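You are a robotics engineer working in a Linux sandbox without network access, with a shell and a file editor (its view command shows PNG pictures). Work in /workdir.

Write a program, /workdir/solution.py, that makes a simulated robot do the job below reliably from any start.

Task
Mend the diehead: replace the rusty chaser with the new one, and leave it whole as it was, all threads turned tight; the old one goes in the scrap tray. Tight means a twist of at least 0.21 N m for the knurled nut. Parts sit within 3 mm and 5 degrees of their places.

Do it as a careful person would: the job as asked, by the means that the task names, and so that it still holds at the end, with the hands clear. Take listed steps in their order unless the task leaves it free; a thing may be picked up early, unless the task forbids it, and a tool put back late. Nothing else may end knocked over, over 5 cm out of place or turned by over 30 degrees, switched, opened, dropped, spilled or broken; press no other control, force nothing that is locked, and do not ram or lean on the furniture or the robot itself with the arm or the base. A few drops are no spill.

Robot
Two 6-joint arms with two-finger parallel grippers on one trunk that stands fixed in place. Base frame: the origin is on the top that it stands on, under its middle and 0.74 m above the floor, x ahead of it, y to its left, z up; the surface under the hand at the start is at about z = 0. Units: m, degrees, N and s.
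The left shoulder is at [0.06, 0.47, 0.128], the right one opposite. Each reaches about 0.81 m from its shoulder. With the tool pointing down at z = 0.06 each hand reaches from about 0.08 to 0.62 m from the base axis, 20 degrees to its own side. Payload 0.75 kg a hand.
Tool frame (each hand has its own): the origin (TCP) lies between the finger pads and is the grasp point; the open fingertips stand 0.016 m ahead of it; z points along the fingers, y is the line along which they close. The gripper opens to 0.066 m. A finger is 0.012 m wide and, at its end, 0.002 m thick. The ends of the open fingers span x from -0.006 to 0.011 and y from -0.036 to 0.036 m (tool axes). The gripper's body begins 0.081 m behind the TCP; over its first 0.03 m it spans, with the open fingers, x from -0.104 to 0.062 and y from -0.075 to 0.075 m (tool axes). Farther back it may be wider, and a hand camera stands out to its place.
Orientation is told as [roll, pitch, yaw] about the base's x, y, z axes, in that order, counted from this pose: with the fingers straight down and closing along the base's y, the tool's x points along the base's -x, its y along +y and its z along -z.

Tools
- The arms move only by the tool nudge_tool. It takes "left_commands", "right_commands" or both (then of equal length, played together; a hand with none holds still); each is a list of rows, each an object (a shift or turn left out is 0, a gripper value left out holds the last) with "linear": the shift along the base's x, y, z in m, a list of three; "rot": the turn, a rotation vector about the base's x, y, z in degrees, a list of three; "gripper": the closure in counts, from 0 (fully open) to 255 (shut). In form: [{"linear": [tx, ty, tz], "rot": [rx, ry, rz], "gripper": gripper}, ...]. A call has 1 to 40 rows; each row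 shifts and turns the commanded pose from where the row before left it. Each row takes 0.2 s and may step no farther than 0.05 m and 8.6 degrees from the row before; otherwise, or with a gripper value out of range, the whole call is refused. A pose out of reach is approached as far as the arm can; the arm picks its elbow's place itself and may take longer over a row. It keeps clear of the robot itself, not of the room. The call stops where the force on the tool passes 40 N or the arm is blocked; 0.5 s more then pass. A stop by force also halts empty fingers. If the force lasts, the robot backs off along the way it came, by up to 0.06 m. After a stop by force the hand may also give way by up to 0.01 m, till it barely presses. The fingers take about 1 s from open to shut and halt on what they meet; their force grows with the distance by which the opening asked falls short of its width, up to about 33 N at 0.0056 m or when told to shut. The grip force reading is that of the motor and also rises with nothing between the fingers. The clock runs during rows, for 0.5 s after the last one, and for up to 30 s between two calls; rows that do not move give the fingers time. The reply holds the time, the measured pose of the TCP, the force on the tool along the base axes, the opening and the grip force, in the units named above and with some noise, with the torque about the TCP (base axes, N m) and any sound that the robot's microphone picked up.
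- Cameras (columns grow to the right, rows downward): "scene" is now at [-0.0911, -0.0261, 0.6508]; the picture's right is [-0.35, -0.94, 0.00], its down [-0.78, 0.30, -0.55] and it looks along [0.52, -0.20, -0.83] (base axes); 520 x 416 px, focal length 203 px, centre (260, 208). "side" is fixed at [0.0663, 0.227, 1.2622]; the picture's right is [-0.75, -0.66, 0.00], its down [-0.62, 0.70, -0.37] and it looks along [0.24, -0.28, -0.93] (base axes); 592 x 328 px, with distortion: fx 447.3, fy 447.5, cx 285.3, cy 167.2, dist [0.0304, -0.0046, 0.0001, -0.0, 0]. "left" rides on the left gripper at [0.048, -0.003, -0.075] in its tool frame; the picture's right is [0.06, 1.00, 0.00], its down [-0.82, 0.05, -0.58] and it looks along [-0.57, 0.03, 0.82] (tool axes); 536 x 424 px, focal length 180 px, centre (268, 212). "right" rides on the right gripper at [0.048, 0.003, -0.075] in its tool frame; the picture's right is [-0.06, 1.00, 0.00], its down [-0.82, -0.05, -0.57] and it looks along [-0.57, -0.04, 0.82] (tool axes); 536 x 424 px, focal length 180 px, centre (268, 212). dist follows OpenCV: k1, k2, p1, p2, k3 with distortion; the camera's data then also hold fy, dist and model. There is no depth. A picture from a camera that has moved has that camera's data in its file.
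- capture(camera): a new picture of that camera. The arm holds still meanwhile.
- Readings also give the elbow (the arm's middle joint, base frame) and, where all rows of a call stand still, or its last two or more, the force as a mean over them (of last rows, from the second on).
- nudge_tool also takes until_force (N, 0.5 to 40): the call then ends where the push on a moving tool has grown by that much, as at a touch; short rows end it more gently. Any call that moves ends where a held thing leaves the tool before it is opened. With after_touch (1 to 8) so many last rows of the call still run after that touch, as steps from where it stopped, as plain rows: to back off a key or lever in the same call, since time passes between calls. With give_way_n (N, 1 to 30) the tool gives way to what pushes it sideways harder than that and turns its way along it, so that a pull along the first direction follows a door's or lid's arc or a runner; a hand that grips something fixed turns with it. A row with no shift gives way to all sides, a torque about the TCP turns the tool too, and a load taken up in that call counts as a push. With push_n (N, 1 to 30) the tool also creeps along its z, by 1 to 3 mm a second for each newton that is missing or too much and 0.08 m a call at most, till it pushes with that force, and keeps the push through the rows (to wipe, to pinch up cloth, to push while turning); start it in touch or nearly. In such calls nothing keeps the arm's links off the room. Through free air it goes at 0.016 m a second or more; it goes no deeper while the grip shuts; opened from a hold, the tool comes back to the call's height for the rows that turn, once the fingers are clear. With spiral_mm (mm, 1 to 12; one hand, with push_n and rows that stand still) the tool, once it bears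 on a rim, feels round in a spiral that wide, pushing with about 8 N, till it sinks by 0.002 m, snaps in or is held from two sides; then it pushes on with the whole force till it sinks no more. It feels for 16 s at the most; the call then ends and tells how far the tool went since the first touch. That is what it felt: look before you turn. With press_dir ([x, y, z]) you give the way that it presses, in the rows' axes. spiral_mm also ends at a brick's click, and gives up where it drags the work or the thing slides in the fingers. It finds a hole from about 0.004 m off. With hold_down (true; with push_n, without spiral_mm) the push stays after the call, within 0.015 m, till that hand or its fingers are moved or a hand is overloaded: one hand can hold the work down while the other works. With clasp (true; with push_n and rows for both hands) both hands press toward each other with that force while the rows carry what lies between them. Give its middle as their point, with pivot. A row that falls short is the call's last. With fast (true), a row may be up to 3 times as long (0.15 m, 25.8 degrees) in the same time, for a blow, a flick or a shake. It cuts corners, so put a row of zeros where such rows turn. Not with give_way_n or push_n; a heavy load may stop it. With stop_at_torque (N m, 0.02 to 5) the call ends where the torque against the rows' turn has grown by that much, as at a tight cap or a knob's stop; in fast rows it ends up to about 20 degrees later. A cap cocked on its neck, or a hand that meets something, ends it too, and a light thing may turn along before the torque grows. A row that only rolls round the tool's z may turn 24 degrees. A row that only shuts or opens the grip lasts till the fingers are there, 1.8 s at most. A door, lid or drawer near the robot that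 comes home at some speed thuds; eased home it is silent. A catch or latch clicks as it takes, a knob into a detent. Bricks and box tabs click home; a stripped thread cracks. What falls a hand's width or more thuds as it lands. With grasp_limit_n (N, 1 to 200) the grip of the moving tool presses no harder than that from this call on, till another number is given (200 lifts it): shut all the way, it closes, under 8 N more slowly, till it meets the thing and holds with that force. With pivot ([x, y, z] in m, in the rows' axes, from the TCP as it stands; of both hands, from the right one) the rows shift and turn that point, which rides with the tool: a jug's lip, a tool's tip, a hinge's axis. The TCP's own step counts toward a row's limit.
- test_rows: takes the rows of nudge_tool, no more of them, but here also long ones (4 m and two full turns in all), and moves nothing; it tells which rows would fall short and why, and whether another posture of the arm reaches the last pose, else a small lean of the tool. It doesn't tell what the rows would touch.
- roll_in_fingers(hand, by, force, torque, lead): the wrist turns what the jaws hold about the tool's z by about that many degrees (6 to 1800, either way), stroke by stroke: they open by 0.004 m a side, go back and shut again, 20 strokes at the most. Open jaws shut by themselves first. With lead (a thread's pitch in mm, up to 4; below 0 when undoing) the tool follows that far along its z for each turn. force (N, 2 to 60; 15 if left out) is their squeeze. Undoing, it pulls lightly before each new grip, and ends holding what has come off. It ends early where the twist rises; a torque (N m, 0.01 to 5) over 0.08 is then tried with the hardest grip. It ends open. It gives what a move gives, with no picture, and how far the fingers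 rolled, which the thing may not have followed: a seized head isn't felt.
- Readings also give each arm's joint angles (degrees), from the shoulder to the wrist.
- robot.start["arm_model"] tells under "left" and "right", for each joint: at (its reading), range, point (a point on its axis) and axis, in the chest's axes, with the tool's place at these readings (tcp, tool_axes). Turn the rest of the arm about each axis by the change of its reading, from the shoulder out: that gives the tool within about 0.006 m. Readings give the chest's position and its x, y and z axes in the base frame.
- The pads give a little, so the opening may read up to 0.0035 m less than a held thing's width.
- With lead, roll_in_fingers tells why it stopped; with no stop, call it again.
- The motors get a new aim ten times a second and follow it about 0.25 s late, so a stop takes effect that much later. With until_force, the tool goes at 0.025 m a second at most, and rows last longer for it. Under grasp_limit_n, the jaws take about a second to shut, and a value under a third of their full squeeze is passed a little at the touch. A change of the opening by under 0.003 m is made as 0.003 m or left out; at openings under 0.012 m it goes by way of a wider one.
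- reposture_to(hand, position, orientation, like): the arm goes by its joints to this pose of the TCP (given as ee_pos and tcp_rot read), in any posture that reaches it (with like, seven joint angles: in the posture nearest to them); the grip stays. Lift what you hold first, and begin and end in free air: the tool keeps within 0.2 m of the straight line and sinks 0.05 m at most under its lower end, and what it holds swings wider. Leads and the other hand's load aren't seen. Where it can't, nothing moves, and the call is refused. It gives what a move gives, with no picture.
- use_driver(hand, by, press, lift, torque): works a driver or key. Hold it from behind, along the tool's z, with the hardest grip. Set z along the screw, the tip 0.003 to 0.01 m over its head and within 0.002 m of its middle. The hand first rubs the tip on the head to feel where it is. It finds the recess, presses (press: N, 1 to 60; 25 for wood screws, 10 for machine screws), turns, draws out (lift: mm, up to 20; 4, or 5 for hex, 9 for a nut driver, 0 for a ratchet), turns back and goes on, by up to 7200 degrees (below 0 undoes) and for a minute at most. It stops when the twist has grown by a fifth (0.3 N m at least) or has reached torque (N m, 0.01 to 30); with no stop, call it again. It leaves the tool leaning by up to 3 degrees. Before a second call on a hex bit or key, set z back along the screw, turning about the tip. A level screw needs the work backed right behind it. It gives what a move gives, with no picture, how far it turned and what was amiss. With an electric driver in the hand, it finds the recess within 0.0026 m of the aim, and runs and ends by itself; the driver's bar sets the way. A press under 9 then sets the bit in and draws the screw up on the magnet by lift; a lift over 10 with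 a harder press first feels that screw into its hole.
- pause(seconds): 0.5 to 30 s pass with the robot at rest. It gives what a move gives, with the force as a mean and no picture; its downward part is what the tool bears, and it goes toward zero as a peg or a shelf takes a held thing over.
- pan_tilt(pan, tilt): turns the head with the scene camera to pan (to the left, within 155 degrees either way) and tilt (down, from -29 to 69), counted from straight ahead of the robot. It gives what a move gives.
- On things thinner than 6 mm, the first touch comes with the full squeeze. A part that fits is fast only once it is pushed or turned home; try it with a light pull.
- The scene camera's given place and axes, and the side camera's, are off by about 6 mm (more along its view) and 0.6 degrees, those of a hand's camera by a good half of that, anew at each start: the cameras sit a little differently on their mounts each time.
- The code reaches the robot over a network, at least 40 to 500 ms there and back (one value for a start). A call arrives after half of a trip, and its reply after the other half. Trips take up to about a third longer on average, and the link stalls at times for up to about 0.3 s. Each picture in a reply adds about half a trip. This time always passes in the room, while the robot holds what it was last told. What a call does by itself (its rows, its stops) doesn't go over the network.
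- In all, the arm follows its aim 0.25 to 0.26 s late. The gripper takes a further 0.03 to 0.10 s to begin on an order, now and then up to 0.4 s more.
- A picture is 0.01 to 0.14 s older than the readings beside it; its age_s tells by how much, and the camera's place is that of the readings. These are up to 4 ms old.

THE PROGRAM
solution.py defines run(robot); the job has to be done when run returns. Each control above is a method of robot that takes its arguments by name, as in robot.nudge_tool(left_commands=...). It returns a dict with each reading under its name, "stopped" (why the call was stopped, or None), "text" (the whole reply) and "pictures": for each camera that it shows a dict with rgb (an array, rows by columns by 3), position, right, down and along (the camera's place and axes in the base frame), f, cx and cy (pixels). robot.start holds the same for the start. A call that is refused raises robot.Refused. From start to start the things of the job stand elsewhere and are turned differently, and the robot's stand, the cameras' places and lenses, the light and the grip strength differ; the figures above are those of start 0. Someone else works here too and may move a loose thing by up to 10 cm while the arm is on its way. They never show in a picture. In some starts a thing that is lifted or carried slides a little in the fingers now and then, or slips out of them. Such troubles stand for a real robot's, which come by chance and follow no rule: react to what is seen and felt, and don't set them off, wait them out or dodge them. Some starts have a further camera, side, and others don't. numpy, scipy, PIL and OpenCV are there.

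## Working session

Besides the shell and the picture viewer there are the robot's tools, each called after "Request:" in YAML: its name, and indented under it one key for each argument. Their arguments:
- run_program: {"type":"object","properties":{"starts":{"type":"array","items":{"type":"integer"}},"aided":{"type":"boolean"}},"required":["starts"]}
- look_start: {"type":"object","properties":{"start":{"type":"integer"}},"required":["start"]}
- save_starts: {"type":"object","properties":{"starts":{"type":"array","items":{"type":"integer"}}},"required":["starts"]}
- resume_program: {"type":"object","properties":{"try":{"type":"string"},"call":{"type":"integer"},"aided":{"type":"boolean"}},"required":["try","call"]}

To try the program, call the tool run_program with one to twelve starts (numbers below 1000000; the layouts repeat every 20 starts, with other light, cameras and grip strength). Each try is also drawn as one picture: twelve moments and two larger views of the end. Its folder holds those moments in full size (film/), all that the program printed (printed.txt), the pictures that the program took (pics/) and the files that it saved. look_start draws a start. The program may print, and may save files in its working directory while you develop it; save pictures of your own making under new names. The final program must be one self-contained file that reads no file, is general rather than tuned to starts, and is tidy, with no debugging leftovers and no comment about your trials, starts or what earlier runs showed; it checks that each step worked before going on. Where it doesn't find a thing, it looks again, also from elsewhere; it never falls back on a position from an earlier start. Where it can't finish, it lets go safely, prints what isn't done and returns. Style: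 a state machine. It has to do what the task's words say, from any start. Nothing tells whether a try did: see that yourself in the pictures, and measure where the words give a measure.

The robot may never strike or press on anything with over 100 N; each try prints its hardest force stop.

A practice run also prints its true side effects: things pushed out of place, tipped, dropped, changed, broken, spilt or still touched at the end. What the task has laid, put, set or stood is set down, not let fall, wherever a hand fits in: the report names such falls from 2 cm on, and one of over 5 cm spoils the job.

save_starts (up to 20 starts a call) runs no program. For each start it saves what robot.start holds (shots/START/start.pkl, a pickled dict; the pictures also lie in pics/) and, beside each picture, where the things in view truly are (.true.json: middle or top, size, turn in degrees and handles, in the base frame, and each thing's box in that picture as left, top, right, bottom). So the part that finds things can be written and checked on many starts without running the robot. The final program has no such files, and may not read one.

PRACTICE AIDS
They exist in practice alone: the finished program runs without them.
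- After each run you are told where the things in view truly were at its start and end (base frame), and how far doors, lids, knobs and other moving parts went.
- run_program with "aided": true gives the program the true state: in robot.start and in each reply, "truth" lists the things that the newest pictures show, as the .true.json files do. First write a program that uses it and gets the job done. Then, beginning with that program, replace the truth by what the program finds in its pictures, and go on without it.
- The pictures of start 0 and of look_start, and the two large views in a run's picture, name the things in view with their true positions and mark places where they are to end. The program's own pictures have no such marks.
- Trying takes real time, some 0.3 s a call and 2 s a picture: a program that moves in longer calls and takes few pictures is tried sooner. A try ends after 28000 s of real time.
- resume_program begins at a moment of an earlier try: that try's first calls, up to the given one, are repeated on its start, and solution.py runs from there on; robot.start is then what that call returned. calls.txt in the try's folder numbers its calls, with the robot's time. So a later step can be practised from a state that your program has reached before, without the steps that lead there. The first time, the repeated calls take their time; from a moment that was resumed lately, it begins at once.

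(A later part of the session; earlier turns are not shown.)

```bash
cd /workdir && cat src/c_hand.py; cat ckl.py t23.py t24.py
```

```text
def fit(picture, poses, state, cov, spreads, fingers, reach):
    """Iterated Kalman update of a hand's calibration and of the parts' poses from one picture's edges.

    poses gives the tool's and the camera's pose for a state. A part may shift, and turn about its
    top, as far as its spread allows, and its outline may look a fraction of a pixel too wide.
    """
    size, parts = len(state), list(spreads)
    prior = np.diag(np.concatenate([np.ones(size)] + [np.r_[spreads[part] + 1e-6, 0.3] ** -2.0 for part in parts]))
    prior[:size, :size] = np.linalg.inv(cov)
    pivots = {part: upright(0, 0, part.shape.height - 0.005) for part in parts}
    first = {part: part.pose @ pivots[part] for part in parts}
    columns = {part: size + 7 * k for k, part in enumerate(parts)}
    x, information = np.zeros(len(prior)), prior
    for reach in [reach] * (2 if reach > 8 else 1) + [r for r in (16, 10, 6, 4, 2.5) if r < reach] + [2, 2]:
        tool, picture.pose = poses(state + x[:size])
        bumped = [poses(state + x[:size] + 1e-5 * e) for e in np.eye(size)]
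        by_tool = np.array([gap(t, tool) for t, _ in bumped]).T / 1e-5
        by_camera = np.array([gap(c, picture.pose) for _, c in bumped]).T / 1e-5
        picture.covered = fingers.shape.shadow(picture, tool)
        placed = {part: tool @ part.pose if part.hand else part.pose for part in parts}
        blocks = []
        for part, place in [*placed.items(), (fingers, tool)]:
            points, slope, offsets = match(picture, part, place, None if part is fingers else placed, reach)
            jac = np.zeros((len(points), len(x)))
            jac[:, :size] = -np.c_[slope, np.cross(points - picture.pose[:3, 3], slope)] @ by_camera
            if part.hand or part is fingers:
                jac[:, :size] += np.c_[slope, np.cross(points - tool[:3, 3], slope)] @ by_tool
            if part is not fingers:
                axes, arms = tool[:3, :3] if part.hand else np.eye(3), points - (place @ pivots[part])[:3, 3]
                own = np.c_[slope @ axes, np.cross(arms, slope) @ axes, np.ones(len(points))]
                jac[:, columns[part]:columns[part] + 7] = own
                offsets = offsets - x[columns[part] + 6]
            blocks.append((jac, offsets, np.full(len(offsets), 2.0 if part is fingers else 0.8)))
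        jac, offsets, noise = (np.concatenate(b) for b in zip(*blocks))
        step = np.zeros(len(x))
        for scale in (1.0, 0.6, 0.35, 0.25, 0.2):
            cut = max(0.4, reach * scale)
            weight = 1 / (1 + ((offsets - jac @ step) / cut) ** 2) / (noise * max(1.0, cut)) ** 2
            information = jac.T @ (weight[:, None] * jac) + prior
            step = np.linalg.solve(information, jac.T @ (weight * offsets) - prior @ x)
        x += step
        for part, column in columns.items():
            part.pose = nudged(first[part], x[column:column + 6] * (spreads[part] > 0)) @ inverse(pivots[part])
    picture.pose = poses(state + x[:size])[1]
    return state + x[:size], np.linalg.inv(information)[:size, :size]


def match(picture, part, place, occluders, reach):
    """The outline points whose edge is found, how their pixels move with them, and how far off the edge is."""
    eye = picture.pose[:3, 3]
    points, tangents, outward = part.shape.edges(apply(inverse(place), eye))
    points, tangents, outward = apply(place, points), tangents @ place[:3, :3].T, outward @ place[:3, :3].T
    pixels = picture.project(points)
    normals = (picture.project(points + 1e-4 * tangents) - pixels)[:, ::-1] * (1, -1)
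    normals *= np.sign(((picture.project(points + 1e-4 * outward) - pixels) * normals).sum(1))[:, None]
    normals /= np.linalg.norm(normals, axis=1)[:, None] + 1e-12
    shown = picture.within(pixels) if occluders is None else picture.shows(pixels)
    for other, where in (occluders or {}).items():
        shown &= ~other.shape.hides(apply(inverse(where), eye), apply(inverse(where), points + 3e-4 * outward))
    offsets, found = np.zeros(len(points)), shown.copy()
    if shown.any():
        offsets[shown], found[shown] = picture.find_edges(pixels[shown], normals[shown], part.shape.kind, reach)
    part.shown, part.matched = int(shown.sum()), int((found & (np.abs(offsets) < 1.0)).sum())
    slope = np.stack([((picture.project(points + 1e-6 * e) - pixels) * normals).sum(1) / 1e-6
                      for e in np.eye(3)], axis=1)
    return points[found], slope[found], offsets[found]


# ---------------------------------------------------------------- one calibrated hand

class Trouble(Exception):
    """A step didn't work."""


class Link:
    """The robot's controls, its newest readings and the die head's pose in the base frame."""

    def __init__(self, robot):
        self.robot, self.reading, self.origin = robot, robot.start, np.eye(4)

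    def call(self, name, **arguments):
        try:
            self.reading = getattr(self.robot, name)(**arguments)
        except self.robot.Refused as refusal:
            raise Trouble(f"a call was refused: {refusal}") from refusal
        return self.reading

    def capture(self, camera):
        return Picture(self.robot.capture(camera=camera)["pictures"][camera])


class Hand:
    """An arm with its camera, calibrated into the die head's frame from what it sees.

    The filter's state holds the die head's place (3), joint offsets (6), the arm's sag (3),
    the camera's mounting error (6) and a small remainder (6) that fades as the arm moves.
    """

    SPREAD = np.r_[0.012, 0.012, 0.05, 0.02, 0.015, 0.015, 0.04, 0.03, 0.02, 0.03, 0.04, 0.05,
                   [0.004] * 3, [0.006] * 3, [0.0006] * 3, [0.003] * 3]
    DEAD_BAND = np.radians([0.11, 0.7, 0.38, 0.2, 0.18, 0.12])
    WAIST, SHOULDER, ELBOW, FOREARM, WRIST, ROLL = np.eye(6)

    def __init__(self, link, side):
        self.link, self.side = link, side
        self.chain = Chain(link.robot.start, side)
        self.sign = np.sign(self.chain.points[0, 1])
        self.mounts = []
        self.aim = self.last_look = self.q
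        self.forget()

    def forget(self):
        self.state, self.cov = np.zeros(len(self.SPREAD)), np.diag(self.SPREAD ** 2)

    # ---- readings

    def read(self, name):
        return self.link.reading[f"{self.side}_{name}"]

    @property
    def read_pose(self):
        rot = Rotation.from_euler("xyz", self.read("tcp_rot"), degrees=True).as_matrix()
        return frame(rot @ FINGERS_DOWN, self.read("ee_pos"))

    @property
    def q(self):
        return self.chain.refine(self.read_pose, np.radians(self.read("joint angles"))[Chain.JOINTS])

    @property
    def pose(self):
        return self.tool_at(self.q)

    @property
    def roll(self):
        return self.q[5] * self.chain.roll_sense

    @property
    def shoulder(self):
        return apply(inverse(self.link.origin), self.chain.points[0])

    @property
    def twist(self):
        """The torque against a clockwise roll of the tool."""
        return -float(np.dot(self.read("moment"), self.read_pose[:3, 2]))

    def grips(self, width):
        return -0.0045 < self.read("width") - width < 0.0025 and self.read("gripper_force") > 5

    # ---- calibrated kinematics

    def placement(self, state):
        return upright(state[0], state[1], 0, state[2]) @ inverse(self.link.origin)

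    def bend(self, q, state):
        m, jac = self.chain.forward(q)
        lever = -(jac[2] + np.cross(jac[3:].T, -0.1 * m[:3, 2])[:, 2])
        return state[3:9] + lever * np.r_[0, state[9:11], 0, state[11], 0]

    def tool_at(self, q, state=None):
        state = self.state if state is None else state
        return nudged(self.placement(state) @ self.chain.forward(q + self.bend(q, state))[0], state[18:])

    def joints_for(self, goal, near=None):
        """The joint readings at which the tool truly is at goal, or None."""
        bent = self.chain.solve(inverse(self.placement(self.state)) @ nudged(goal, -self.state[18:]), near)
        if bent is None:
            return None
        q = bent - self.bend(bent - self.bend(bent, self.state), self.state)
        return np.r_[q[:5], wrap(q[5])] if near is None else q

    def strain(self, goal):
        """How awkward a tool pose is for the arm: 0 if easy, infinite if it can't be held."""
        q = self.joints_for(goal)
        if q is None or q[2] < 0.36 or q[4] < 0.35 or np.min((self.chain.limits - q[:, None]) * (-1, 1)) < 0.15:
            return np.inf
        body = self.link.origin @ goal @ frame(None, (-0.02, 0, -0.1))
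        pole = body[:3, :3].T @ -np.r_[body[:2, 3], 0]
        if abs(pole[0]) < 0.115 and abs(pole[1]) < 0.105:
            return np.inf
        return float(ramp(-q[2], -1.1, -0.3) + 0.3 * ramp(abs(q[5]), 2.3, 3.0) + 0.5 * ramp(abs(q[3]), 0.3, 1.3))

    def within_reach(self, goal):
        """The tool pose, drawn in towards an easy place and rolled as far as needed to be held."""
        easy = self.shoulder + 0.35 * self.link.origin[:3, :3].T @ (0.8, -0.6 * self.sign, 0)
        for share in np.linspace(0, 1, 26):
            drawn = nudged(goal, np.r_[share * (easy - goal[:3, 3])[:2], 0, 0, 0, 0])
            for roll in (0.0, 0.5):
                if self.strain(drawn @ upright(0, 0, 0, roll)) < np.inf:
                    return drawn @ upright(0, 0, 0, roll)
        raise Trouble(f"the {self.side} hand can't get near {np.round(goal[:3, 3], 3)}")

    def rolled(self, goal, roll):
        """The tool pose, turned about its z till the wrist stands at that roll."""
        return goal @ upright(0, 0, 0, roll - self.reachable(goal)[5] * self.chain.roll_sense)

    def reachable(self, goal):
        q = self.joints_for(goal)
        if q is None:
            raise Trouble(f"the {self.side} hand can't reach {np.round(goal[:3, 3], 3)}")
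        return q

    # ---- seeing

    def capture(self):
        """A picture, posed by the present calibration."""
        picture = self.link.capture(self.side)
        self.mounts.append(inverse(self.read_pose) @ picture.read_pose)
        picture.mount = frame(Rotation.from_matrix([m[:3, :3] for m in self.mounts]).mean().as_matrix(),
                              np.median([m[:3, 3] for m in self.mounts], axis=0))
        picture.q = self.chain.refine(picture.read_pose @ inverse(picture.mount), self.q)
        keep = np.ones(len(self.state))
        keep[18:] = 0.9 * np.exp(-norm(picture.q - self.last_look) / 0.5)
        self.last_look = picture.q
        self.state = self.state * keep
        self.cov = self.cov * np.outer(keep, keep) + np.diag((1 - keep ** 2) * self.SPREAD ** 2)
        tool, picture.pose = self.poses(picture, self.state)
        picture.covered = Fingers(self.read("width")).shadow(picture, tool)
        return picture

    def poses(self, picture, state):
        tool = self.tool_at(picture.q, state)
        return tool, tool @ nudged(picture.mount, state[12:18])

    def align(self, picture, point, seen_at):
        """Correct the calibration roughly, given where a known point seems to be."""
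        def pixel(state):
            picture.pose = self.poses(picture, state)[1]
            return picture.project(point)

        target, first = picture.project(seen_at), pixel(self.state)
        slope = np.array([pixel(self.state + 1e-5 * e) - first for e in np.eye(len(self.state))]).T / 1e-5
        gain = self.cov @ slope.T @ np.linalg.inv(slope @ self.cov @ slope.T + 25 * np.eye(2))
        self.state, self.cov = self.state + gain @ (target - first), self.cov - gain @ slope @ self.cov

    def study(self, picture, spreads, reach):
        """Fit the calibration and the parts' poses, each within its spread, to the picture's edges."""
        fingers = Part("fingers", Fingers(self.read("width")))
        self.state, self.cov = fit(picture, lambda state: self.poses(picture, state), self.state, self.cov,
                                   spreads, fingers, reach)

    # ---- moving

    def send(self, rows, **options):
        return self.link.call("nudge_tool", **{f"{self.side}_commands": rows}, **options)

    def command(self, aim):
        """The commanded pose under which the arm's weight lets the joints sag to the angles aim."""
        reach = norm(self.chain.forward(aim)[0][:2, 3] - self.chain.points[0, :2])
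        roll = aim[5] * self.chain.roll_sense
        forearm, wrist = (0.1 - 0.25 * np.cos(roll)) * self.chain.roll_sense, 0.43 + 0.35 * np.sin(roll)
        return self.chain.forward(aim + np.radians([0, -2.3 * reach, -0.75, forearm, wrist, 0]))[0]

    def drive(self, joints, rest=1, opening=None, touching=False, slacken=False, **options):
        """Go through joint angles, leading each joint by its friction's dead band; tell if it was stopped.

        In free air the friction's state is taken anew from where the joints come to rest, and a
        stop is a trouble. In touch with something the command stays ahead of them, and presses.
        """
        start = q = self.q
        lag = np.where(slacken, 0.0, self.aim - q)
        commanded, rows = self.command(self.aim), []
        for goal in joints:
            moves = np.abs(goal - q) > 3e-4
            lag = np.where(moves, np.sign(goal - q) * self.DEAD_BAND, lag)
            q = np.where(moves, goal, q)
            target = self.command(q + lag)
            step = gap(target, commanded)
            for left in range(int(max(norm(step[:3]) / 0.048, norm(step[3:]) / 0.146)) + 1, 0, -1):
                step = gap(target, commanded) / left
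                shift, rot = np.round(step[:3], 4), np.round(np.degrees(step[3:]), 1)
                rows.append({"linear": shift.tolist(), "rot": rot.tolist()})
                commanded = nudged(commanded, np.r_[shift, np.radians(rot)])
        rows += [{"linear": [0.0, 0.0, 0.0]}] * rest
        if opening is not None:
            rows = [{**row, "gripper": counts(opening)} for row in rows]
        stopped = None
        for first in range(0, len(rows), 40):
            stopped = stopped or self.send(rows[first:first + 40], **options)["stopped"]
        now = self.q
        self.aim = now if stopped else q + lag
        if not stopped and not touching:
            slid = (np.abs(now - start) > 0.002) & (np.abs(q - start) > 3e-4)
            self.aim = now + np.clip(np.where(slid, lag, self.aim - now), -self.DEAD_BAND, self.DEAD_BAND)
        if stopped and not touching:
            raise Trouble(f"the {self.side} hand was stopped: {stopped}")
        return bool(stopped)

    def line(self, here, q, goal, step):
        """Joint angles along a straight line of the tool, with the wrist rolling the way that its range allows."""
        joints, end = [q], self.reachable(goal)
        roll = np.clip(end[5], *(self.chain.limits[5] * 0.985)) - q[5]
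        way = gap(goal @ upright(0, 0, 0, (q[5] - end[5]) * self.chain.roll_sense), here)
        count = int(max(norm(way[:3]) / step, norm(way[3:]) / 0.14, abs(roll) / 0.135)) + 1
        for k in range(1, count + 1):
            q = self.joints_for(nudged(here, way * k / count), joints[-1])
            joints.append(joints[-1] + (end - joints[-1]) * (1 - self.ROLL) / (count - k + 1) if q is None else q)
        return [q + self.ROLL * roll * k / count for k, q in enumerate(joints)][1:]

    def move(self, *goals, step=0.03, **options):
        """Go straight from one tool pose to the next."""
        joints = [self.q]
        for here, goal in zip((self.pose, *goals), goals):
            joints += self.line(here, joints[-1], goal, step)
        return self.drive(joints[1:], **options)

    def spin(self, angle, **options):
        """Roll the wrist alone; a positive angle is clockwise as the tool sees it."""
        start, count = np.where(self.ROLL, self.aim, self.q), int(abs(angle) / 0.14) + 1
        return self.drive([start + self.ROLL * self.chain.roll_sense * angle * k / count
                           for k in range(1, count + 1)], touching=True, **options)

    def slopes(self, q, tip):
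        """How each joint shifts the point tip of the tool."""
        here = apply(self.tool_at(q), tip)
        return np.array([apply(self.tool_at(q + 1e-4 * e), tip) - here for e in np.eye(6)]).T / 1e-4

    def sideways(self, q, tip, shift):
        """The turn of waist and wrist that shifts the point tip that far in x and y."""
        pair = np.array([self.WAIST, self.WRIST])
        return np.linalg.solve(self.slopes(q, tip)[:2] @ pair.T, shift) @ pair

    def downward(self, q, tip, depth):
        """The turn of the shoulder that sinks the point tip that far."""
        return -self.SHOULDER * depth / self.slopes(q, tip)[2, 1]

    def dip(self, tip, depth):
        """Sink (or rise) by the shoulder alone, so that the other joints stay where they were set."""
        q, count = self.q, int(abs(depth) / 0.002) + 1
        way = self.downward(q, tip, depth)
        self.drive([q + way * k / count for k in range(1, count + 1)], rest=2, touching=True, slacken=True)

    def wiggle(self, tip, radius):
        """Circle sideways about the present place, keeping up the push."""
        q = self.q
        share = np.linspace(0, 1, 31)[1:, None]
        size = radius * np.minimum(1.0, np.minimum(2.5 * share, 8 * (1 - share)))
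        circles = size * np.c_[np.cos(6 * np.pi * share), np.sin(6 * np.pi * share)]
        self.drive(q + circles @ [self.sideways(q, tip, e) for e in np.eye(2)], touching=True)

    def settle(self, goal, tip=(0.0, 0.0, 0.0), tolerance=0.0008, height=0.0018, lean=0.015):
        """Small corrections till the point tip of the tool rests at its place at goal, or nearly."""
        for tries in range(24):
            slack = 1 + max(0, tries - 10) / 10
            error, askew = apply(goal, tip) - apply(self.pose, tip), norm(gap(goal, self.pose)[3:])
            if abs(error[2]) > slack * height or askew > slack * lean or norm(error[:2]) > 0.004:
                self.move(goal)
            elif norm(error[:2]) > slack * tolerance:
                q = self.q
                step = self.sideways(q, tip, error[:2])
                step *= np.abs(step) * np.linalg.norm(self.slopes(q, tip), axis=0) > 0.6 * tolerance
                self.drive([q + 0.7 * step], slacken=step == 0)
            else:
                return
        if norm(apply(goal, tip) - apply(self.pose, tip)) > 0.005:
            raise Trouble(f"the {self.side} hand doesn't get to its place")

    def jaws(self, opening):
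        """Take the strain off the joints, so that they stay put, and work the fingers."""
        self.drive([self.q], rest=0, touching=True, slacken=True)
        self.send([{"gripper": counts(opening)}])


def counts(opening):
    return int(np.clip(round(255 * (1 - opening / 0.066)), 0, 255))
# load a checkpoint offline: job = ck(run, n, scene_png)
import json, os, pickle, time, sys
os.makedirs('/tmp/ckl', exist_ok=True); os.chdir('/tmp/ckl')
src=''.join(open(f'/workdir/src/{n}.py').read() for n in('a_geom','b_vision','b2_shapes','b3_search','c_hand','d_bench','e_job'))
exec(src)
np.set_printoptions(precision=2,suppress=True,linewidth=200)
from PIL import Image
class Load(pickle.Unpickler):
    def persistent_load(s, k): return s.robot if k == 'robot' else eval(k, globals())
def ck(run,n,scene):
    shot=json.load(open(f'/workdir/runs/{run}/pics/{scene}_scene.json')); shot['rgb']=np.array(Image.open(f'/workdir/runs/{run}/pics/{scene}_scene.png').convert('RGB'))
    class R:
        Refused=KeyError
        def capture(camera): return {'pictures':{'scene':shot}}
    u=Load(open(f'/workdir/runs/{run}/ck/{n:04d}.pkl','rb')); u.robot=R
    _,(job,state)=u.load(); job.retire=lambda h:None
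    return job
def lying(shape,c,tilt,head,spin=0):
    return frame(turn((0,0,np.radians(head)))@turn((0,np.radians(tilt),0))@turn((0,0,np.radians(spin))),c)@inverse(shape.middle)
def put(part,pose):
    part.lost=True; part.seated=False; part.hand=None
    part.pose=pose if part.shape.period else pose@upright(0,0,0,heading(pose[2]))
def slant(m): return 180-np.degrees(tilt_of(m))
from ckl import *
seed=int(sys.argv[1]); rng=np.random.default_rng(seed)
job=ck('027_start2',785,'776'); job.tried=[]
def sim(part,rot,label):
    keep=(part.pose,part.lost,part.seated)
    pic=job.overview()
    while True:
        p=rng.uniform((-.3,-.25),(.1,.25))
        pose=part.shape.resting(turn(UP*rng.uniform(0,6.28))@rot,*p)
        pts=apply(pose,np.vstack(part.shape.corners))
        if pic.material('mat',(pts*(1,1,0))[None]).min()>.5 and apart_from([o for o in job.known() if o is not part],pts).min()>.002: break
    out=[]; t=time.time()
    for k in range(6):
        put(part,pose)
        if part.stands: break
        try: h,g,tool,pose=job.plan_rescue(part)
        except Trouble as e: out.append('FAIL'); break
        out.append(f'{h.side[0]}{part.grips.index(g)} s{slant(part.pose@tool):.0f}>t{np.degrees(tilt_of(pose)):.0f} s{slant(pose@tool):.0f} {(pose[:2,3]*1000).round()}')
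    print(label,(p*1000).round(),' | '.join(out),'%.0fs'%(time.time()-t),flush=True)
    part.pose,part.lost,part.seated=keep
Y=lambda d:turn((0,np.radians(d),0)); X=lambda d:turn((np.radians(d),0,0))
for k in range(3):
    sim(job.nuts[0],Y(76),'nut lying'); sim(job.nuts[0],Y(180),'nut up')
    sim(job.new,X(90),'ch flat'); sim(job.new,Y(90),'ch end'); sim(job.guide,Y(75),'guide lying'); sim(job.guide,Y(180),'guide up')
from ckl import *
job=ck('027_start2',785,'776'); job.tried=[]
part=job.new
for y in np.arange(0,6.3,.7):
    put(part,part.shape.resting(turn(UP*y)@turn((np.pi/2,0,0)),-.225,-.222))
    h,g,tool,pose=job.plan_rescue(part); print(h.side,slant(part.pose@tool),pose[:3,3],pose[:3,2])
    if tilt_of(pose)>.1: put(part,pose); break
pic=job.overview(); cr=job.clutter(pic,part)
over = upright(*part.middle, heading(part.pose[:, 2])) @ frame(turn((0, 0.75, 0)))
for yaw in (0,np.pi):
    t=over@pointing_down(0,0,.025,yaw); print('generic',t[2,0]>0,cr(t),job.clears(t,g,part),h.strain(t))
for g,tool,rot in job.rescues(part,cr)[:8]:
    print(part.grips.index(g),'slant %.0f tilt %.0f'%(slant(part.pose@tool),np.degrees(tilt_of(rot))),(part.pose@tool)[2,0]>0,cr(part.pose@tool),[h.strain(raised(part.pose,l)@tool) for l in (0,.05)], tool[:3,3]*1000)
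```

```bash
cd /workdir && cat src/b_vision.py; cat src/dbg.py; cat lg.sh
```

```text
# ---------------------------------------------------------------- pictures

MAT_COLOUR = np.array([95.0, 130.0, 103.0])


def likeness(kind, rgb):
    """How much (0 to 1) balanced colours look like a material."""
    r, g, b = rgb[..., 0], rgb[..., 1], rgb[..., 2]
    total = r + g + b + 20
    green, blue = g / (r + 1), b / (r + 1)
    if kind == "red":
        return ramp((r - 1.55 * g) / total, -0.03, 0.06) * ramp(r, 25, 45)
    if kind == "blue":
        return ramp((b - np.maximum(g, r)) / total, 0.02, 0.08)
    if kind == "brass":
        return (ramp((g - b) / total, 0.05, 0.1) * ramp((r - g) / total, 0.0, 0.04)
                * ramp(green, 0.45, 0.6) * ramp(total, 95, 135))
    if kind == "rust":
        return ramp(-green, -0.82, -0.7) * ramp(green - blue, 0.06, 0.14) * ramp(r, 35, 55)
    if kind == "yellow":
        return ramp(green - blue, 0.3, 0.45) * ramp(-green, -1.15, -1.02) * ramp(r, 35, 60)
    if kind == "steel":
        return ramp(-(abs(r - g) + abs(g - b)) / total, -0.09, -0.045) * ramp(total, 100, 160)
    if kind == "mat":
        hue = np.hypot(r / (g + 1) - MAT_COLOUR[0] / MAT_COLOUR[1], b / (g + 1) - MAT_COLOUR[2] / MAT_COLOUR[1])
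        return ramp(-hue, -0.2, -0.12) * ramp(g, 35, 55)
    return ramp(-total, -130, -80)


def backdrop(kind, rgb):
    """How much colours look like what a part of that material may be seen against."""
    return np.max([likeness(other, rgb) for other in {"mat", "red", "blue", "yellow", "dark"} - {kind}], axis=0)


def sample(image, pixels):
    pixels = pixels.astype(np.float32)
    return cv2.remap(image, pixels[..., 0], pixels[..., 1], cv2.INTER_LINEAR, borderMode=cv2.BORDER_REPLICATE)


class Picture:
    """A camera picture whose colours are balanced on the green bench mat."""

    def __init__(self, shot):
        rgb = shot["rgb"].astype(np.float32)
        r, g, b = rgb[::3, ::3].reshape(-1, 3).T
        mat = (g > 1.12 * r) & (g > 1.03 * b) & (g > 40) & (r > 0.5 * g) & (b > 0.5 * g)
        if mat.sum() > 200:
            rgb *= (MAT_COLOUR / [np.median(c[mat]) for c in (r, g, b)]).astype(np.float32)
        self.rgb = rgb
        self.f = shot["f"]
        self.centre = np.array([shot["cx"], shot["cy"]]) - 0.5
        axes = np.array([shot["right"], shot["down"], shot["along"]]).T
        self.read_pose = frame(Rotation.from_matrix(axes).as_matrix(), shot["position"])
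        self.pose = self.read_pose
        self.covered = np.zeros(rgb.shape[:2], bool)

    def project(self, points):
        local = (np.asarray(points) - self.pose[:3, 3]) @ self.pose[:3, :3]
        return self.f * local[..., :2] / np.maximum(local[..., 2:], 1e-3) + self.centre

    def within(self, pixels, margin=4):
        return ((pixels > margin) & (pixels < np.array(self.rgb.shape[1::-1]) - 1 - margin)).all(-1)

    def shows(self, pixels):
        """Whether the pixels lie in the picture and clear of the fingers."""
        shown = self.within(pixels)
        at = np.round(pixels[shown]).astype(int)
        shown[shown] = ~self.covered[at[:, 1], at[:, 0]]
        return shown

    def material(self, kind, points):
        """How much each point of a grid looks like a material; 0 where it is out of sight."""
        pixels = self.project(points)
        return likeness(kind, sample(self.rgb, pixels)) * self.shows(pixels)

    def fitness(self, shape, pose, margin):
        """How clearly (up to 1) the shape's material ends at its outline, if it stands at pose."""
        inside, outside = self.material(shape.kind, apply(pose, shape.borders(margin))).mean(axis=1)
        return inside - outside

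    def silhouette(self, corners):
        """Mask of the pixels that the convex body with these corners covers."""
        mask = np.zeros(self.covered.shape, np.uint8)
        pixels = np.round(np.clip(self.project(corners), -999, 1999)).astype(np.int32)
        return cv2.fillConvexPoly(mask, cv2.convexHull(pixels), 1)

    def span(self, shape):
        """About how many pixels long the shape looks."""
        return np.hypot(2 * shape.radius, shape.height) * self.f / self.pose[2, 3]

    def relief(self, parts):
        """For each pixel, the height at which it meets one of the parts (else 0), and that part's material."""
        eye, pixels = self.pose[:3, 3], np.dstack(np.indices(self.covered.shape)[::-1])
        rays = np.dstack([(pixels - self.centre) / self.f, np.ones(self.covered.shape)]) @ self.pose[:3, :3].T
        heights, kinds = np.zeros(self.covered.shape, np.float32), np.full(self.covered.shape, "", object)
        for part in parts:
            corners = apply(part.pose, np.vstack(part.shape.corners))
            mask = (self.silhouette(corners) > 0) & (rays[..., 2] < -0.1)
            levels = np.arange(corners[:, 2].max() - 0.0003, corners[:, 2].min(), -0.0015)
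            points = eye + (rays[mask] / rays[mask][:, 2:])[:, None] * (levels - eye[2])[:, None]
            tops = np.zeros_like(heights)
            tops[mask] = (levels * (part.shape.distance(apply(inverse(part.pose), points)) < 0)).max(axis=1)
            kinds[tops > heights] = part.shape.kind
            heights = np.maximum(heights, tops)
        return heights, kinds

    def clues(self, shape, known):
        """For each pixel, above 0 if it may show the shape and below if not, and the height of what may hide it.

        The clue is 0 where a finger or the top of a known part accounts for the pixel.
        """
        heights, kinds = self.relief(known)
        level = heights == cv2.dilate(heights, np.ones((3, 3), np.uint8))
        explained = cv2.dilate(np.uint8(level & (kinds == shape.kind)), np.ones((5, 5), np.uint8)) > 0
        own = likeness(shape.kind, self.rgb)
        clues = own - (1 - own) * (0.1 + 0.7 * backdrop(shape.kind, self.rgb))
        clues = np.where(explained, np.minimum(clues, 0), clues) * ~self.covered
        _, patches, stats, _ = cv2.connectedComponentsWithStats(np.uint8(clues > 0), connectivity=4)
        too_large = stats[patches, cv2.CC_STAT_AREA] > 2 * self.span(shape) ** 2
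        clues[too_large] = np.minimum(clues[too_large], -0.2)
        return np.dstack([np.pad(clues[1:-1, 1:-1], 1), heights]).astype(np.float32)

    def sets_off(self, shape, pose):
        """Whether mat, tray or die head surround the shape's silhouette, if it is at pose."""
        solid = self.silhouette(apply(pose, np.vstack(shape.corners)))
        distance = cv2.distanceTransform(1 - solid, cv2.DIST_L2, 3)
        band = self.rgb[(distance > 2) & (distance < 5)]
        shaded_mat = band[:, 1] > np.maximum(1.12 * band[:, 0], 1.06 * band[:, 2])
        return len(band) > 0 and np.maximum(shaded_mat, backdrop(shape.kind, band)).mean() > 0.6

    def search(self, shape, centre, radius, floor=0.0, cell=0.0015, least=0.4):
        """The likeliest upright poses of a shape that stands at the height floor, best first."""
        steps = np.arange(-radius - shape.radius, radius + shape.radius, cell)
        x, y = np.meshgrid(centre[0] + steps, centre[1] + steps)
        seen = self.material(shape.kind, np.dstack([x, y, np.full_like(x, floor + shape.points[0, 2])]))
        seen = cv2.GaussianBlur(seen.astype(np.float32), (0, 0), 0.6)
        margin = 0.03 * shape.radius + 1.4 * cell
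        half = int((shape.radius + margin) / cell) + 2
        yaws = np.arange(0, shape.period, 1.5 * cell / shape.radius) if shape.period else [0.0]
        scores = []
        for yaw in yaws:
            stencil = np.zeros((2 * half + 1,) * 2, np.float32)
            for sign, border in zip((1, -1), apply(upright(0, 0, 0, yaw), shape.borders(margin))):
                at = np.round(border[:, :2] / cell).astype(int) + half
                np.add.at(stencil, (at[:, 1], at[:, 0]), sign / len(border))
            scores.append(cv2.filter2D(seen, -1, stencil, borderType=cv2.BORDER_CONSTANT))
        best, score = np.argmax(scores, axis=0), np.max(scores, axis=0)
        score[np.hypot(x - centre[0], y - centre[1]) > radius] = 0
        poses = []
        while len(poses) < 6 and score.max() > least:
            at = np.unravel_index(score.argmax(), score.shape)
            poses.append(upright(x[at], y[at], floor, yaws[best[at]]))
            score[np.hypot(x - x[at], y - y[at]) < 1.5 * shape.radius] = 0
        return poses

    def find_edges(self, pixels, normals, kind, reach):
        """Along each outward normal, the offset at which the material ends, and whether it does."""
        steps = np.arange(-reach - 4, reach + 4.01, 0.5)
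        profile = sample(self.rgb, pixels[:, None] + steps[None, :, None] * normals[:, None])
        inside = likeness(kind, profile)

        def window(values, first, last):
            return np.mean([values[:, 8 + k:len(steps) - 8 + k] for k in range(first, last + 1)], axis=0)

        contrast = np.linalg.norm(window(profile, 1, 2) - window(profile, -2, -1), axis=2)
        beyond = window(inside, 2, 6) * (0.4 if kind == "steel" else 0.95)
        score = (window(inside, -6, -2) * (1 - beyond) * np.sqrt(np.minimum(contrast, 60))
                 * (1 + contrast / 500) * (contrast > 8) * np.exp(-0.5 * (steps[8:-8] / (0.8 * reach)) ** 2))
        rows, best = np.arange(len(pixels)), score.argmax(axis=1)
        near = profile[rows[:, None], best[:, None] + 8 + np.arange(-5, 6)]
        first = near[:, :2].mean(axis=1)
        change = near[:, -2:].mean(axis=1) - first
        share = ((near - first[:, None]) * change[:, None]).sum(2) / ((change ** 2).sum(1)[:, None] + 1e-6)
        offsets = steps[8:-8][best] + 0.5 * (5.5 - np.clip(share, 0, 1).sum(axis=1))
        return offsets, (score[rows, best] > 1.0) & self.within(pixels + offsets[:, None] * normals)


# ---------------------------------------------------------------- models of the parts

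def ring(radius, z, count, x=0.0, y=0.0):
    angles = np.linspace(0, 2 * np.pi, count, endpoint=False)
    out = np.c_[np.cos(angles), np.sin(angles), np.zeros(count)]
    return np.array([x, y, z]) + radius * out, out


def hole(*where):
    points, outward = ring(*where)
    return points, -outward


def oblong(half_x, half_y, z, spacing):
    points, normals = [], []
    for out, half, span in (((1, 0), half_x, half_y), ((-1, 0), half_x, half_y),
                            ((0, 1), half_y, half_x), ((0, -1), half_y, half_x)):
        out = np.array([*out, 0.0])
        along = np.linspace(-1, 1, int(2 * span / spacing) + 2)[1:-1, None] * span
        points.append(out * half + along * np.cross(UP, out) + z * UP)
        normals.append(np.tile(out, (len(along), 1)))
    return np.vstack(points), np.vstack(normals)


class Shape:
    """Upright solids of one material, less a bore and slots, and their level outlines.

    An outline is (points, outward normals, depth). Where the wall under it faces the camera, its
    silhouette lies lower by that depth, or is of no use if that is nan. The shape looks the same
    again after a turn of period, or is round if that is 0. It can rest at the tilts rests (degrees).
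    """

    def __init__(self, kind, period, outlines, cylinders=(), boxes=(), bore=0.0, slots=(), rests=(0, 180)):
        self.kind, self.period, self.rests = kind, period, np.radians(rests)
        self.cylinders, self.boxes, self.bore, self.slots = cylinders, boxes, bore, slots
        self.points = np.vstack([o[0] for o in outlines])
        self.normals = np.vstack([o[1] for o in outlines])
        self.depths = np.concatenate([np.broadcast_to(o[2], len(o[0])) for o in outlines])
        self.corners = [np.array(list(product(*zip(low, high)))) for low, high in boxes]
        self.corners += [np.vstack([ring(radius, z, 24, x, y)[0] for z in (low, high)])
                         for x, y, radius, low, high in cylinders]
        self.radius = np.linalg.norm(self.points[:, :2], axis=1).max()
        self.height = np.vstack(self.corners)[:, 2].max()
        self.middle = upright(0, 0, self.height / 2)

    def borders(self, margin):
        """Points just inside and just outside the outlines."""
        return np.array([self.points - margin * self.normals, self.points + margin * self.normals])

    def edges(self, eye):
        """Points, tangents and outward directions of the outlines as seen from eye."""
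        drop = np.where(((eye - self.points) * self.normals).sum(axis=1) > 0, self.depths, 0.0)
        sure = ~np.isnan(drop)
        return (self.points - np.outer(drop, UP))[sure], np.cross(UP, self.normals[sure]), self.normals[sure]

    def distance(self, points):
        """About how far each point lies outside the solids; below 0 if it is inside."""
        x, y, z = np.moveaxis(points, -1, 0)
        apart = [np.maximum(np.hypot(x - a, y - b) - radius, np.maximum(low - z, z - high))
                 for a, b, radius, low, high in self.cylinders]
        apart += [np.maximum(low - points, points - high).max(axis=-1) for low, high in self.boxes]
        hollows = [0.001 - shape.distance(apply(inverse(pose), points)) for shape, pose in self.slots]
        hollows += [self.bore - np.hypot(x, y)] if self.bore else []
        return np.max([np.min(apart, axis=0), *hollows], axis=0)

    def skin(self, count):
        """Points spread evenly over the surface, and the normals there."""
        reach = np.array([self.radius, self.radius, self.height / 2]) + 0.001
        points = self.middle[:3, 3] + reach * np.random.default_rng(0).uniform(-1, 1, (200 * count, 3))
        points = points[np.abs(self.distance(points)) < 0.0005]
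        apart = self.distance(points)
        normals = np.stack([(self.distance(points + 1e-7 * e) - apart) / 1e-7 for e in np.eye(3)], axis=1)
        points -= apart[:, None] * normals
        order = np.lexsort([heading(points.T), np.round(points[:, 2] / 0.005), np.round(normals[:, 2])])
        chosen = order[np.linspace(0, len(order) - 1, count).astype(int)]
        return points[chosen], normals[chosen]

    def turned_like(self, pose, other):
        """Of the upright poses that look the same as pose, the one that is turned most like the other pose."""
        change = wrap(yaw_of(pose) - yaw_of(other), self.period) if self.period else 0.0
        return upright(*pose[:3, 3], yaw_of(other) + change)

    def resting(self, rot, x, y):
        """The pose with that rotation in which it rests on the bench with its middle over x, y."""
        pose = frame(rot, (x, y, 0.0)) @ inverse(self.middle)
        return raised(pose, -apply(pose, np.vstack(self.corners))[:, 2].min())

    def hides(self, eye, points):
        """Whether the solids stand between the eye and each point."""
        ray = eye - points
        ray[np.abs(ray) < 1e-9] = 1e-9
        hidden = np.zeros(len(points), bool)
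        for x, y, radius, low, high in self.cylinders:
            rel = points[:, :2] - (x, y)
            a, b = (ray[:, :2] ** 2).sum(1), (rel * ray[:, :2]).sum(1)
            square = b * b - a * ((rel ** 2).sum(1) - radius ** 2)
            root = np.sqrt(np.maximum(square, 0))
            levels = np.sort((np.array([low, high]) - points[:, 2:]) / ray[:, 2:], axis=1)
            enter = np.maximum((-b - root) / a, levels[:, 0])
            leave = np.minimum((-b + root) / a, levels[:, 1])
            hidden |= (square > 0) & (leave > np.maximum(enter, 0.06))
        for low, high in self.boxes:
            ends = np.sort([(np.array(low) - points) / ray, (np.array(high) - points) / ray], axis=0)
            hidden |= ends[1].min(axis=1) > np.maximum(ends[0].max(axis=1), 0.06)
        return hidden


class Fingers:
    """The straight silhouette edges of the two fingers at an opening, in the tool frame."""

    kind = "dark"
    LINES = np.array([[[0.01829, 0.0236, -0.03429], [0.00797, 0.00197, 0.01614]],
                      [[0.00773, -0.00012, 0.01505], [-0.00038, -0.00004, 0.01544]],
                      [[-0.00195, 0.00014, 0.01442], [-0.02567, 0.00671, -0.05124]]])

    def __init__(self, width):
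        self.width = width
        self.lines = [(self.LINES + (0, width / 2, 0)) * (1, side, 1) for side in (1, -1)]
        points, tangents, outward = [], [], []
        for side, lines in zip((1, -1), self.lines):
            for (a, b), shares in zip(lines, (np.linspace(0.05, 0.95, 20), np.linspace(0.3, 0.7, 4),
                                              np.linspace(0.05, 0.95, 24))):
                points.append(a + shares[:, None] * (b - a))
                tangents.append(np.tile((b - a) / norm(b - a), (len(shares), 1)))
                outward.append(tangents[-1] * side)
        self.points, self.tangents, self.sense = np.vstack(points), np.vstack(tangents), np.vstack(outward)

    def edges(self, eye):
        return self.points, self.tangents, np.cross(self.points - eye, self.sense)

    def hides(self, eye, points):
        return np.zeros(len(points), bool)

    def bulk(self):
        """Points all over the fingers."""
        along, across, through = np.meshgrid(np.linspace(0, 1.8, 20), np.linspace(0, 1, 4), (0, 0.5, 1))
        x = -0.003 - 0.017 * along + across * (0.012 + 0.027 * along)
        y = self.width / 2 + through * (0.002 + 0.022 * along)
        return np.vstack([np.stack([x, side * y, 0.0155 - 0.05 * along], axis=-1).reshape(-1, 3) for side in (1, -1)])

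    def shadow(self, picture, tool):
        """Mask of the pixels that the fingers cover, with a small margin."""
        mask = np.zeros(picture.rgb.shape[:2], np.uint8)
        for side, lines in zip((1, -1), self.lines):
            outer, tip, inner, root = picture.project(apply(tool, [lines[0, 0], *lines[1], lines[2, 1]]))
            bulge = outer + (0, -12)
            corners = [bulge + (600 * side, -30), bulge, outer, tip, inner, inner + 3 * (root - inner),
                       root + (600 * side, 600)]
            cv2.fillPoly(mask, [np.round(corners).astype(np.int32)], 1)
        return cv2.dilate(mask, cv2.getStructuringElement(cv2.MORPH_ELLIPSE, (7, 7))) > 0

# ---- development only
import pickle, os, sys, time, traceback, builtins
np.set_printoptions(precision=4, suppress=True, linewidth=200)
LOG = open('dbg.txt', 'w')
NCALL = [0]
TRUTH = [None]
def say(*a):
    builtins.print(*a, file=LOG, flush=True)
def print(*a):
    say(f'!! [{NCALL[0]}]', *a); builtins.print(f'[{NCALL[0]}]', *a)
def mm(v): return (np.asarray(v) * 1000).round(1)
def brief(r, h):
    return f"t={r['t']} {h[0]} {r[h+'_ee_pos']} {r[h+'_tcp_rot']} F{r[h+'_contact_force']} M{r[h+'_moment']} w={r[h+'_width']} g={r[h+'_gripper_force']}"
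class Spy:
    def __init__(s, robot):
        s.r = robot; s.start = robot.start; s.Refused = robot.Refused
    def __getattr__(s, name):
        def f(**kw):
            NCALL[0] += 1
            r = getattr(s.r, name)(**kw)
            if name == 'capture':
                TRUTH[0] = r.get('truth', None)
                return r
            h = kw.get('hand') or ('left' if 'left_commands' in kw else 'right')
            o = {k: v for k, v in kw.items() if not k.endswith('commands') and k != 'hand'}
            say(f'  [{NCALL[0]}]', name[:5], len(kw.get(h + '_commands', [])), o or '', brief(r, h))
            if r['stopped']: say(f'  STOP [{NCALL[0]}]', r['stopped'], r[h+'_contact_force'], r[h+'_moment'])
            for l in r['text'].split('\n'):
                if l and not l.startswith(('t:', 'left_', 'right_', 'chest', 'head pan', 'stops so far', 'left joints allow', 'right joints allow', 'Stopped', 'stopped')): say('     >>', l[:200])
            return r
        return f
def draw(picture, parts, spreads, scale=2):
    im = cv2.resize(np.clip(picture.rgb[:, :, ::-1], 0, 255).astype(np.uint8), None, fx=scale, fy=scale, interpolation=cv2.INTER_CUBIC)
    for p in parts:
        pl = p.place
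        pts = apply(pl, p.shape.edges(apply(inverse(pl), picture.pose[:3, 3]))[0])
        for u in picture.project(pts):
            if abs(u).max() < 2000: cv2.circle(im, tuple(np.round((u + .5) * scale - .5).astype(int)), 1, (255, 255, 0) if p not in spreads else (255, 0, 255), -1)
    return im
TRUE_NAME = {'cover': 'die head cover', 'left nut': 'knurled nut', 'right nut': 'knurled nut'}
def true_of(link, p):
    c = [(apply(inverse(link.origin), t['centre']), t) for t in TRUTH[0] or [] if 'centre' in t and t['name'] == TRUE_NAME.get(p.name, p.name)]
    if not c or not hasattr(link, 'true_origin'): return ''
    c = [(np.array(t['centre']) - link.true_origin, t) for _, t in c]
    mid = apply(p.place, (0, 0, p.shape.height / 2))
    v, t = min(c, key=lambda c: norm(c[0] - mid))
    return f"| err {mm(mid - v).round(0)} Tyaw {t.get('yaw')} Ttilt {t.get('tilt')}"
_study = Hand.study
def study(self, picture, spreads, reach):
    parts = list(spreads)
    before = self.pose; pre = dict(state=self.state.copy(), cov=self.cov.copy(), parts=[(p.name, p.pose.copy(), spreads.get(p), bool(p.hand)) for p in parts])
    old = {p: p.pose for p in parts}
    _study(self, picture, spreads, reach); spreads = [p for p in spreads if spreads[p].any()]
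    d = gap(self.pose, before)
    say(f'  [{NCALL[0]}] look {self.side[0]}', mm(self.pose[:3, 3]).round(0), 'd', mm(d[:3]), np.degrees(d[3:]).round(1), ' '.join(f'{p.name.replace(" ", "")[:5]}:{p.matched}/{p.shown}' for p in parts))
    for p in spreads:
        w = p.place; e = gap(p.pose, old[p])
        if p.hand: say('       held', p.name, 'slide', mm(e[:3]), np.degrees(e[3:]).round(1), true_of(self.link, p))
        else: say('       ', p.name, mm(w[:3, 3]), np.degrees(w[:2, 2]).round(1) if tilt_of(w) > 1e-3 else '', 'yaw %.1f' % np.degrees(yaw_of(w)), true_of(self.link, p))
    os.makedirs('dbg', exist_ok=True)
    cv2.imwrite(f'dbg/{NCALL[0]:04d}.jpg', draw(picture, parts, spreads), [cv2.IMWRITE_JPEG_QUALITY, 70])
    pickle.dump(dict(pre, side=self.side, origin=self.link.origin, png=cv2.imencode('.jpg', np.clip(picture.rgb, 0, 255).astype(np.uint8), [cv2.IMWRITE_JPEG_QUALITY, 97, cv2.IMWRITE_JPEG_SAMPLING_FACTOR, cv2.IMWRITE_JPEG_SAMPLING_FACTOR_444])[1], f=picture.f, centre=picture.centre, pose=picture.pose, read_pose=picture.read_pose, q=picture.q, mount=picture.mount, tool=self.pose, width=self.read('width'), truth=TRUTH[0], post=self.state, postparts=[p.pose for p in parts]), open(f'dbg/{NCALL[0]:04d}.pkl', 'wb'))
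Hand.study = study
_settle = Hand.settle
def settle(self, goal, *a, **k):
    n = NCALL[0]; _settle(self, goal, *a, **k); e = gap(self.pose, goal)
    say('  settle', NCALL[0] - n, mm(e[:3]), np.degrees(e[3:]).round(1))
Hand.settle = settle
DRIVES = []
_drive = Hand.drive
def drive(self, joints, **k):
    q0, a0 = self.q, self.aim.copy()
    try: return _drive(self, joints, **k)
    finally: DRIVES.append(dict(n=NCALL[0], side=self.side, q0=q0, a0=a0, joints=np.array(joints), q1=self.q, a1=self.aim.copy(), k=k, w=self.read('width'), g=self.read('gripper_force'), F=self.read('contact_force'), stopped=self.link.reading['stopped']))
Hand.drive = drive
_spin = Hand.spin
def spin(self, angle, **k):
    a, r = self.pose, self.roll; out = _spin(self, angle, **k)
    say('  spin %.0f/%.0f' % (np.degrees(self.roll - r), np.degrees(angle)), 'drift', mm(self.pose[:3, 3] - a[:3, 3]), 'lean', np.degrees(self.pose[:2, 2]).round(1), 'twist %.2f' % self.twist)
    return out
Hand.spin = spin
def traced(cls, name, show):
    inner = getattr(cls, name)
    def f(self, *a, **k):
        out = inner(self, *a, **k)
        say(f'  * [{NCALL[0]}] {name}', show(self, out, *a, **k))
        return out
    setattr(cls, name, f)
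def tip_at(self, out, tip, *a, **k): return str(mm(apply(self.pose, tip))) + str(np.degrees(self.pose[:2, 2]).round(1)) + str(self.read('contact_force'))
traced(Hand, 'dip', tip_at); traced(Hand, 'wiggle', tip_at)
traced(Bench, 'spot', lambda s, o, part, hands: f'{part.name} base {mm((s.link.origin @ o)[:2, 3])} yaw {np.degrees(yaw_of(o)):.0f}')
traced(Bench, 'hold', lambda s, o, part, hand, tool: f'{part.name} {hand.side} {mm(part.pose[:3, 3])} {np.degrees(part.pose[:2, 2]).round(1)} w={hand.read("width")} g={hand.read("gripper_force")} q={np.degrees(hand.q).round(0)}')
traced(Bench, 'sight', lambda s, o, hand, part, *a: f'{part.name} {o} {part.matched}/{part.shown} ' + true_of(s.link, part))
traced(Bench, 'sits', lambda s, o, hand, part: f'{part.name} {o}')
traced(Bench, 'confirm', lambda s, o, part: f'{part.name} {o} {mm(part.pose[:2, 3])}')
traced(Bench, 'locate', lambda s, o, part: f'{part.name}')
traced(Job, 'greyness', lambda s, o, end: o)
def posed(s, part): return f'{part.name} mid {mm(part.middle).round(0)} tilt {np.degrees(tilt_of(part.place)):.0f} z {part.place[:3, 2].round(2)} x {part.place[:3, 0].round(2)} seated {part.seated} ' + true_of(s.link, part)
traced(Bench, 'examine', lambda s, o, part, possible, last: f'{o} ' + posed(s, part))
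traced(Bench, 'seek', lambda s, o, part: posed(s, part))
traced(Bench, 'plan_rescue', lambda s, o, part: f'{o[0].side} grip {part.grips.index(o[1])} slant {180 - np.degrees(tilt_of(part.pose @ o[2])):.0f} -> place {mm(o[3][:3, 3]).round(0)} tilt {np.degrees(tilt_of(o[3])):.0f} slant {180 - np.degrees(tilt_of(o[3] @ o[2])):.0f}')
_find = Survey.find
def find(self, centre, radius, possible):
    t = time.process_time(); self.fits = []
    out = _find(self, centre, radius, possible)
    say(f'  * [{NCALL[0]}] survey {self.shape.kind} cpu {time.process_time() - t:.1f} n={len(out)}', *self.fits)
    return out
Survey.find = find
_refine = Survey.refine
def refine(self, spot):
    o = _refine(self, spot)
    self.fits.append(f'{mm((o[0] @ self.shape.middle)[:3, 3]).round(0)} t{np.degrees(tilt_of(o[0])):.0f} s{o[1]:.2f} f{o[2]:.2f} o{np.mean([p.sets_off(self.shape, o[0]) for p, _ in self.views]):.1f};')
    return o
Survey.refine = refine
_locate = Bench.locate
def locate(self, part):
    if part.pose is not None and part is not self.tray:
        checkpoint((self, self.state_name), 'lost ' + part.name)
        ts = [t for t in TRUTH[0] or [] if t['name'] == TRUE_NAME.get(part.name, part.name)]
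        print('LOST', part.name, 'last', mm(part.pose[:2, 3]).round(0), [(mm(np.array(t['centre']) - self.link.true_origin).round(0).tolist(), t['yaw'], t['tilt']) for t in ts])
    _locate(self, part)
Bench.locate = locate

# fault injection: the fingers are opened while a part is carried
STRESS = eval(open('/workdir/stress.txt').read()) if os.path.exists('/workdir/stress.txt') else {}
class Quit(Exception): pass
def maybe_drop(self, part, moment):
    plan = getattr(self, 'plan', None)
    if plan and plan[0][:3] == (self.state_name, part.name, moment):
        _, _, _, shift, rot = plan.pop(0)
        hand = part.hand
        hand.move(nudged(hand.pose, np.r_[shift, np.radians(rot)]), step=0.01)
        print('INJECTED drop of', part.name, mm(part.middle).round(0))
        hand.jaws(min(WIDE_OPEN, part.grip.opening + 0.01)); self.link.call('pause', seconds=1.0); hand.jaws(0.0)
        self.dropped = True
_lift = Bench.lift
def lift(self, part, height):
    _lift(self, part, height); maybe_drop(self, part, 'lift')
    if not part.hand.grips(part.grip.width): self.look(part.hand)
Bench.lift = lift
_let_go = Bench.let_go
def let_go(self, part, pose):
    e = gap(part.place, pose); say('  * let_go', part.name, mm(e[:3]), np.degrees(e[3:]).round(1), part.hand.read('contact_force')); _let_go(self, part, pose)
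Bench.let_go = let_go

class Keep(pickle.Pickler):
    def persistent_id(s, o):
        if isinstance(o, Spy): return 'robot'
        if isinstance(o, (type, Shape, Grip, list)):
            for k, v in globals().items():
                if v is o and (getattr(o, '__module__', None) == __name__ or k.endswith('_GRIPS')): return k
                if k.endswith('_GRIPS') and any(g is o for g in v): return f'{k}[{v.index(o)}]'

class Load(pickle.Unpickler):
    def persistent_load(s, k): return s.robot if k == 'robot' else eval(k, globals())
def checkpoint(obj, label=''):
    os.makedirs('ck', exist_ok=True)
    with open(f'ck/{NCALL[0]:04d}.pkl', 'wb') as f: Keep(f).dump((NCALL[0], obj))
    say(f'CK {NCALL[0]} {label}')
def restore(robot):
    if robot.start['t'] == 0: return None
    with open(open('/workdir/resume.txt').read().strip(), 'rb') as f:
        u = Load(f); u.robot = robot; NCALL[0], obj = u.load()
    return obj
def stated(name):
    inner = getattr(Job, name)
    def f(self):
        self.state_name = name
        checkpoint((self, name), f'{name} t={self.link.reading["t"]} cpu={time.process_time():.0f}')
        if getattr(self, 'dropped', False) and not self.plan and STRESS.get('quit'): raise Quit('recovered')
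        return inner(self)
    setattr(Job, name, f)
for _n in list(vars(Job)):
    if _n.startswith(('find_', 'calib', 'remove_', 'scrap_', 'fit_', 'withdraw', 'inspect')): stated(_n)
def run(robot):
    spy = Spy(robot)
    job, state = restore(spy) or (Job(spy), 'find_die_head')
    if robot.start['t'] == 0:
        for t in robot.start.get('truth') or []:
            if t['name'] == 'die head cover': job.link.true_origin = np.array([*t['centre'][:2], 0])
    key = round(robot.start['left_ee_pos'][0], 4) if robot.start['t'] == 0 else 'resume'
    say('key', key)
    if key in STRESS: job.plan = list(STRESS[key])
    try:
        out = job.work(state)
    except Quit as e:
        out = str(e)
    except Exception:
        out = 'CRASH ' + traceback.format_exc()[-900:]
    pickle.dump(DRIVES, open('drives.pkl', 'wb'))
    print('END', out, 't=%.0f' % job.link.reading['t'], 'cpu=%.0f' % time.process_time())
# lg.sh run from to [all]: the log of a run without the plain moves
R=runs/$1
awk -v lo=${2:-0} -v hi=${3:-99999} '{ if (match($0,/\[[0-9]+\] /) && RSTART<12) n=substr($0,RSTART+1,RLENGTH-3)+0; if (n>=lo && n<=hi) print }' $R/dbg.txt > /tmp/lg.txt
if [ "$4" = all ]; then cat /tmp/lg.txt; elif [ "$4" = look ]; then grep -v '^  \[[0-9]*\] nudge' /tmp/lg.txt; else grep -v -e '^  \[[0-9]*\] nudge' -e '^  \[[0-9]*\] look' -e '^  settle' -e '^  spin' -e '^        [a-z]' -e 'hold .* nut' /tmp/lg.txt; fi | cut -c1-${W:-170}
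```

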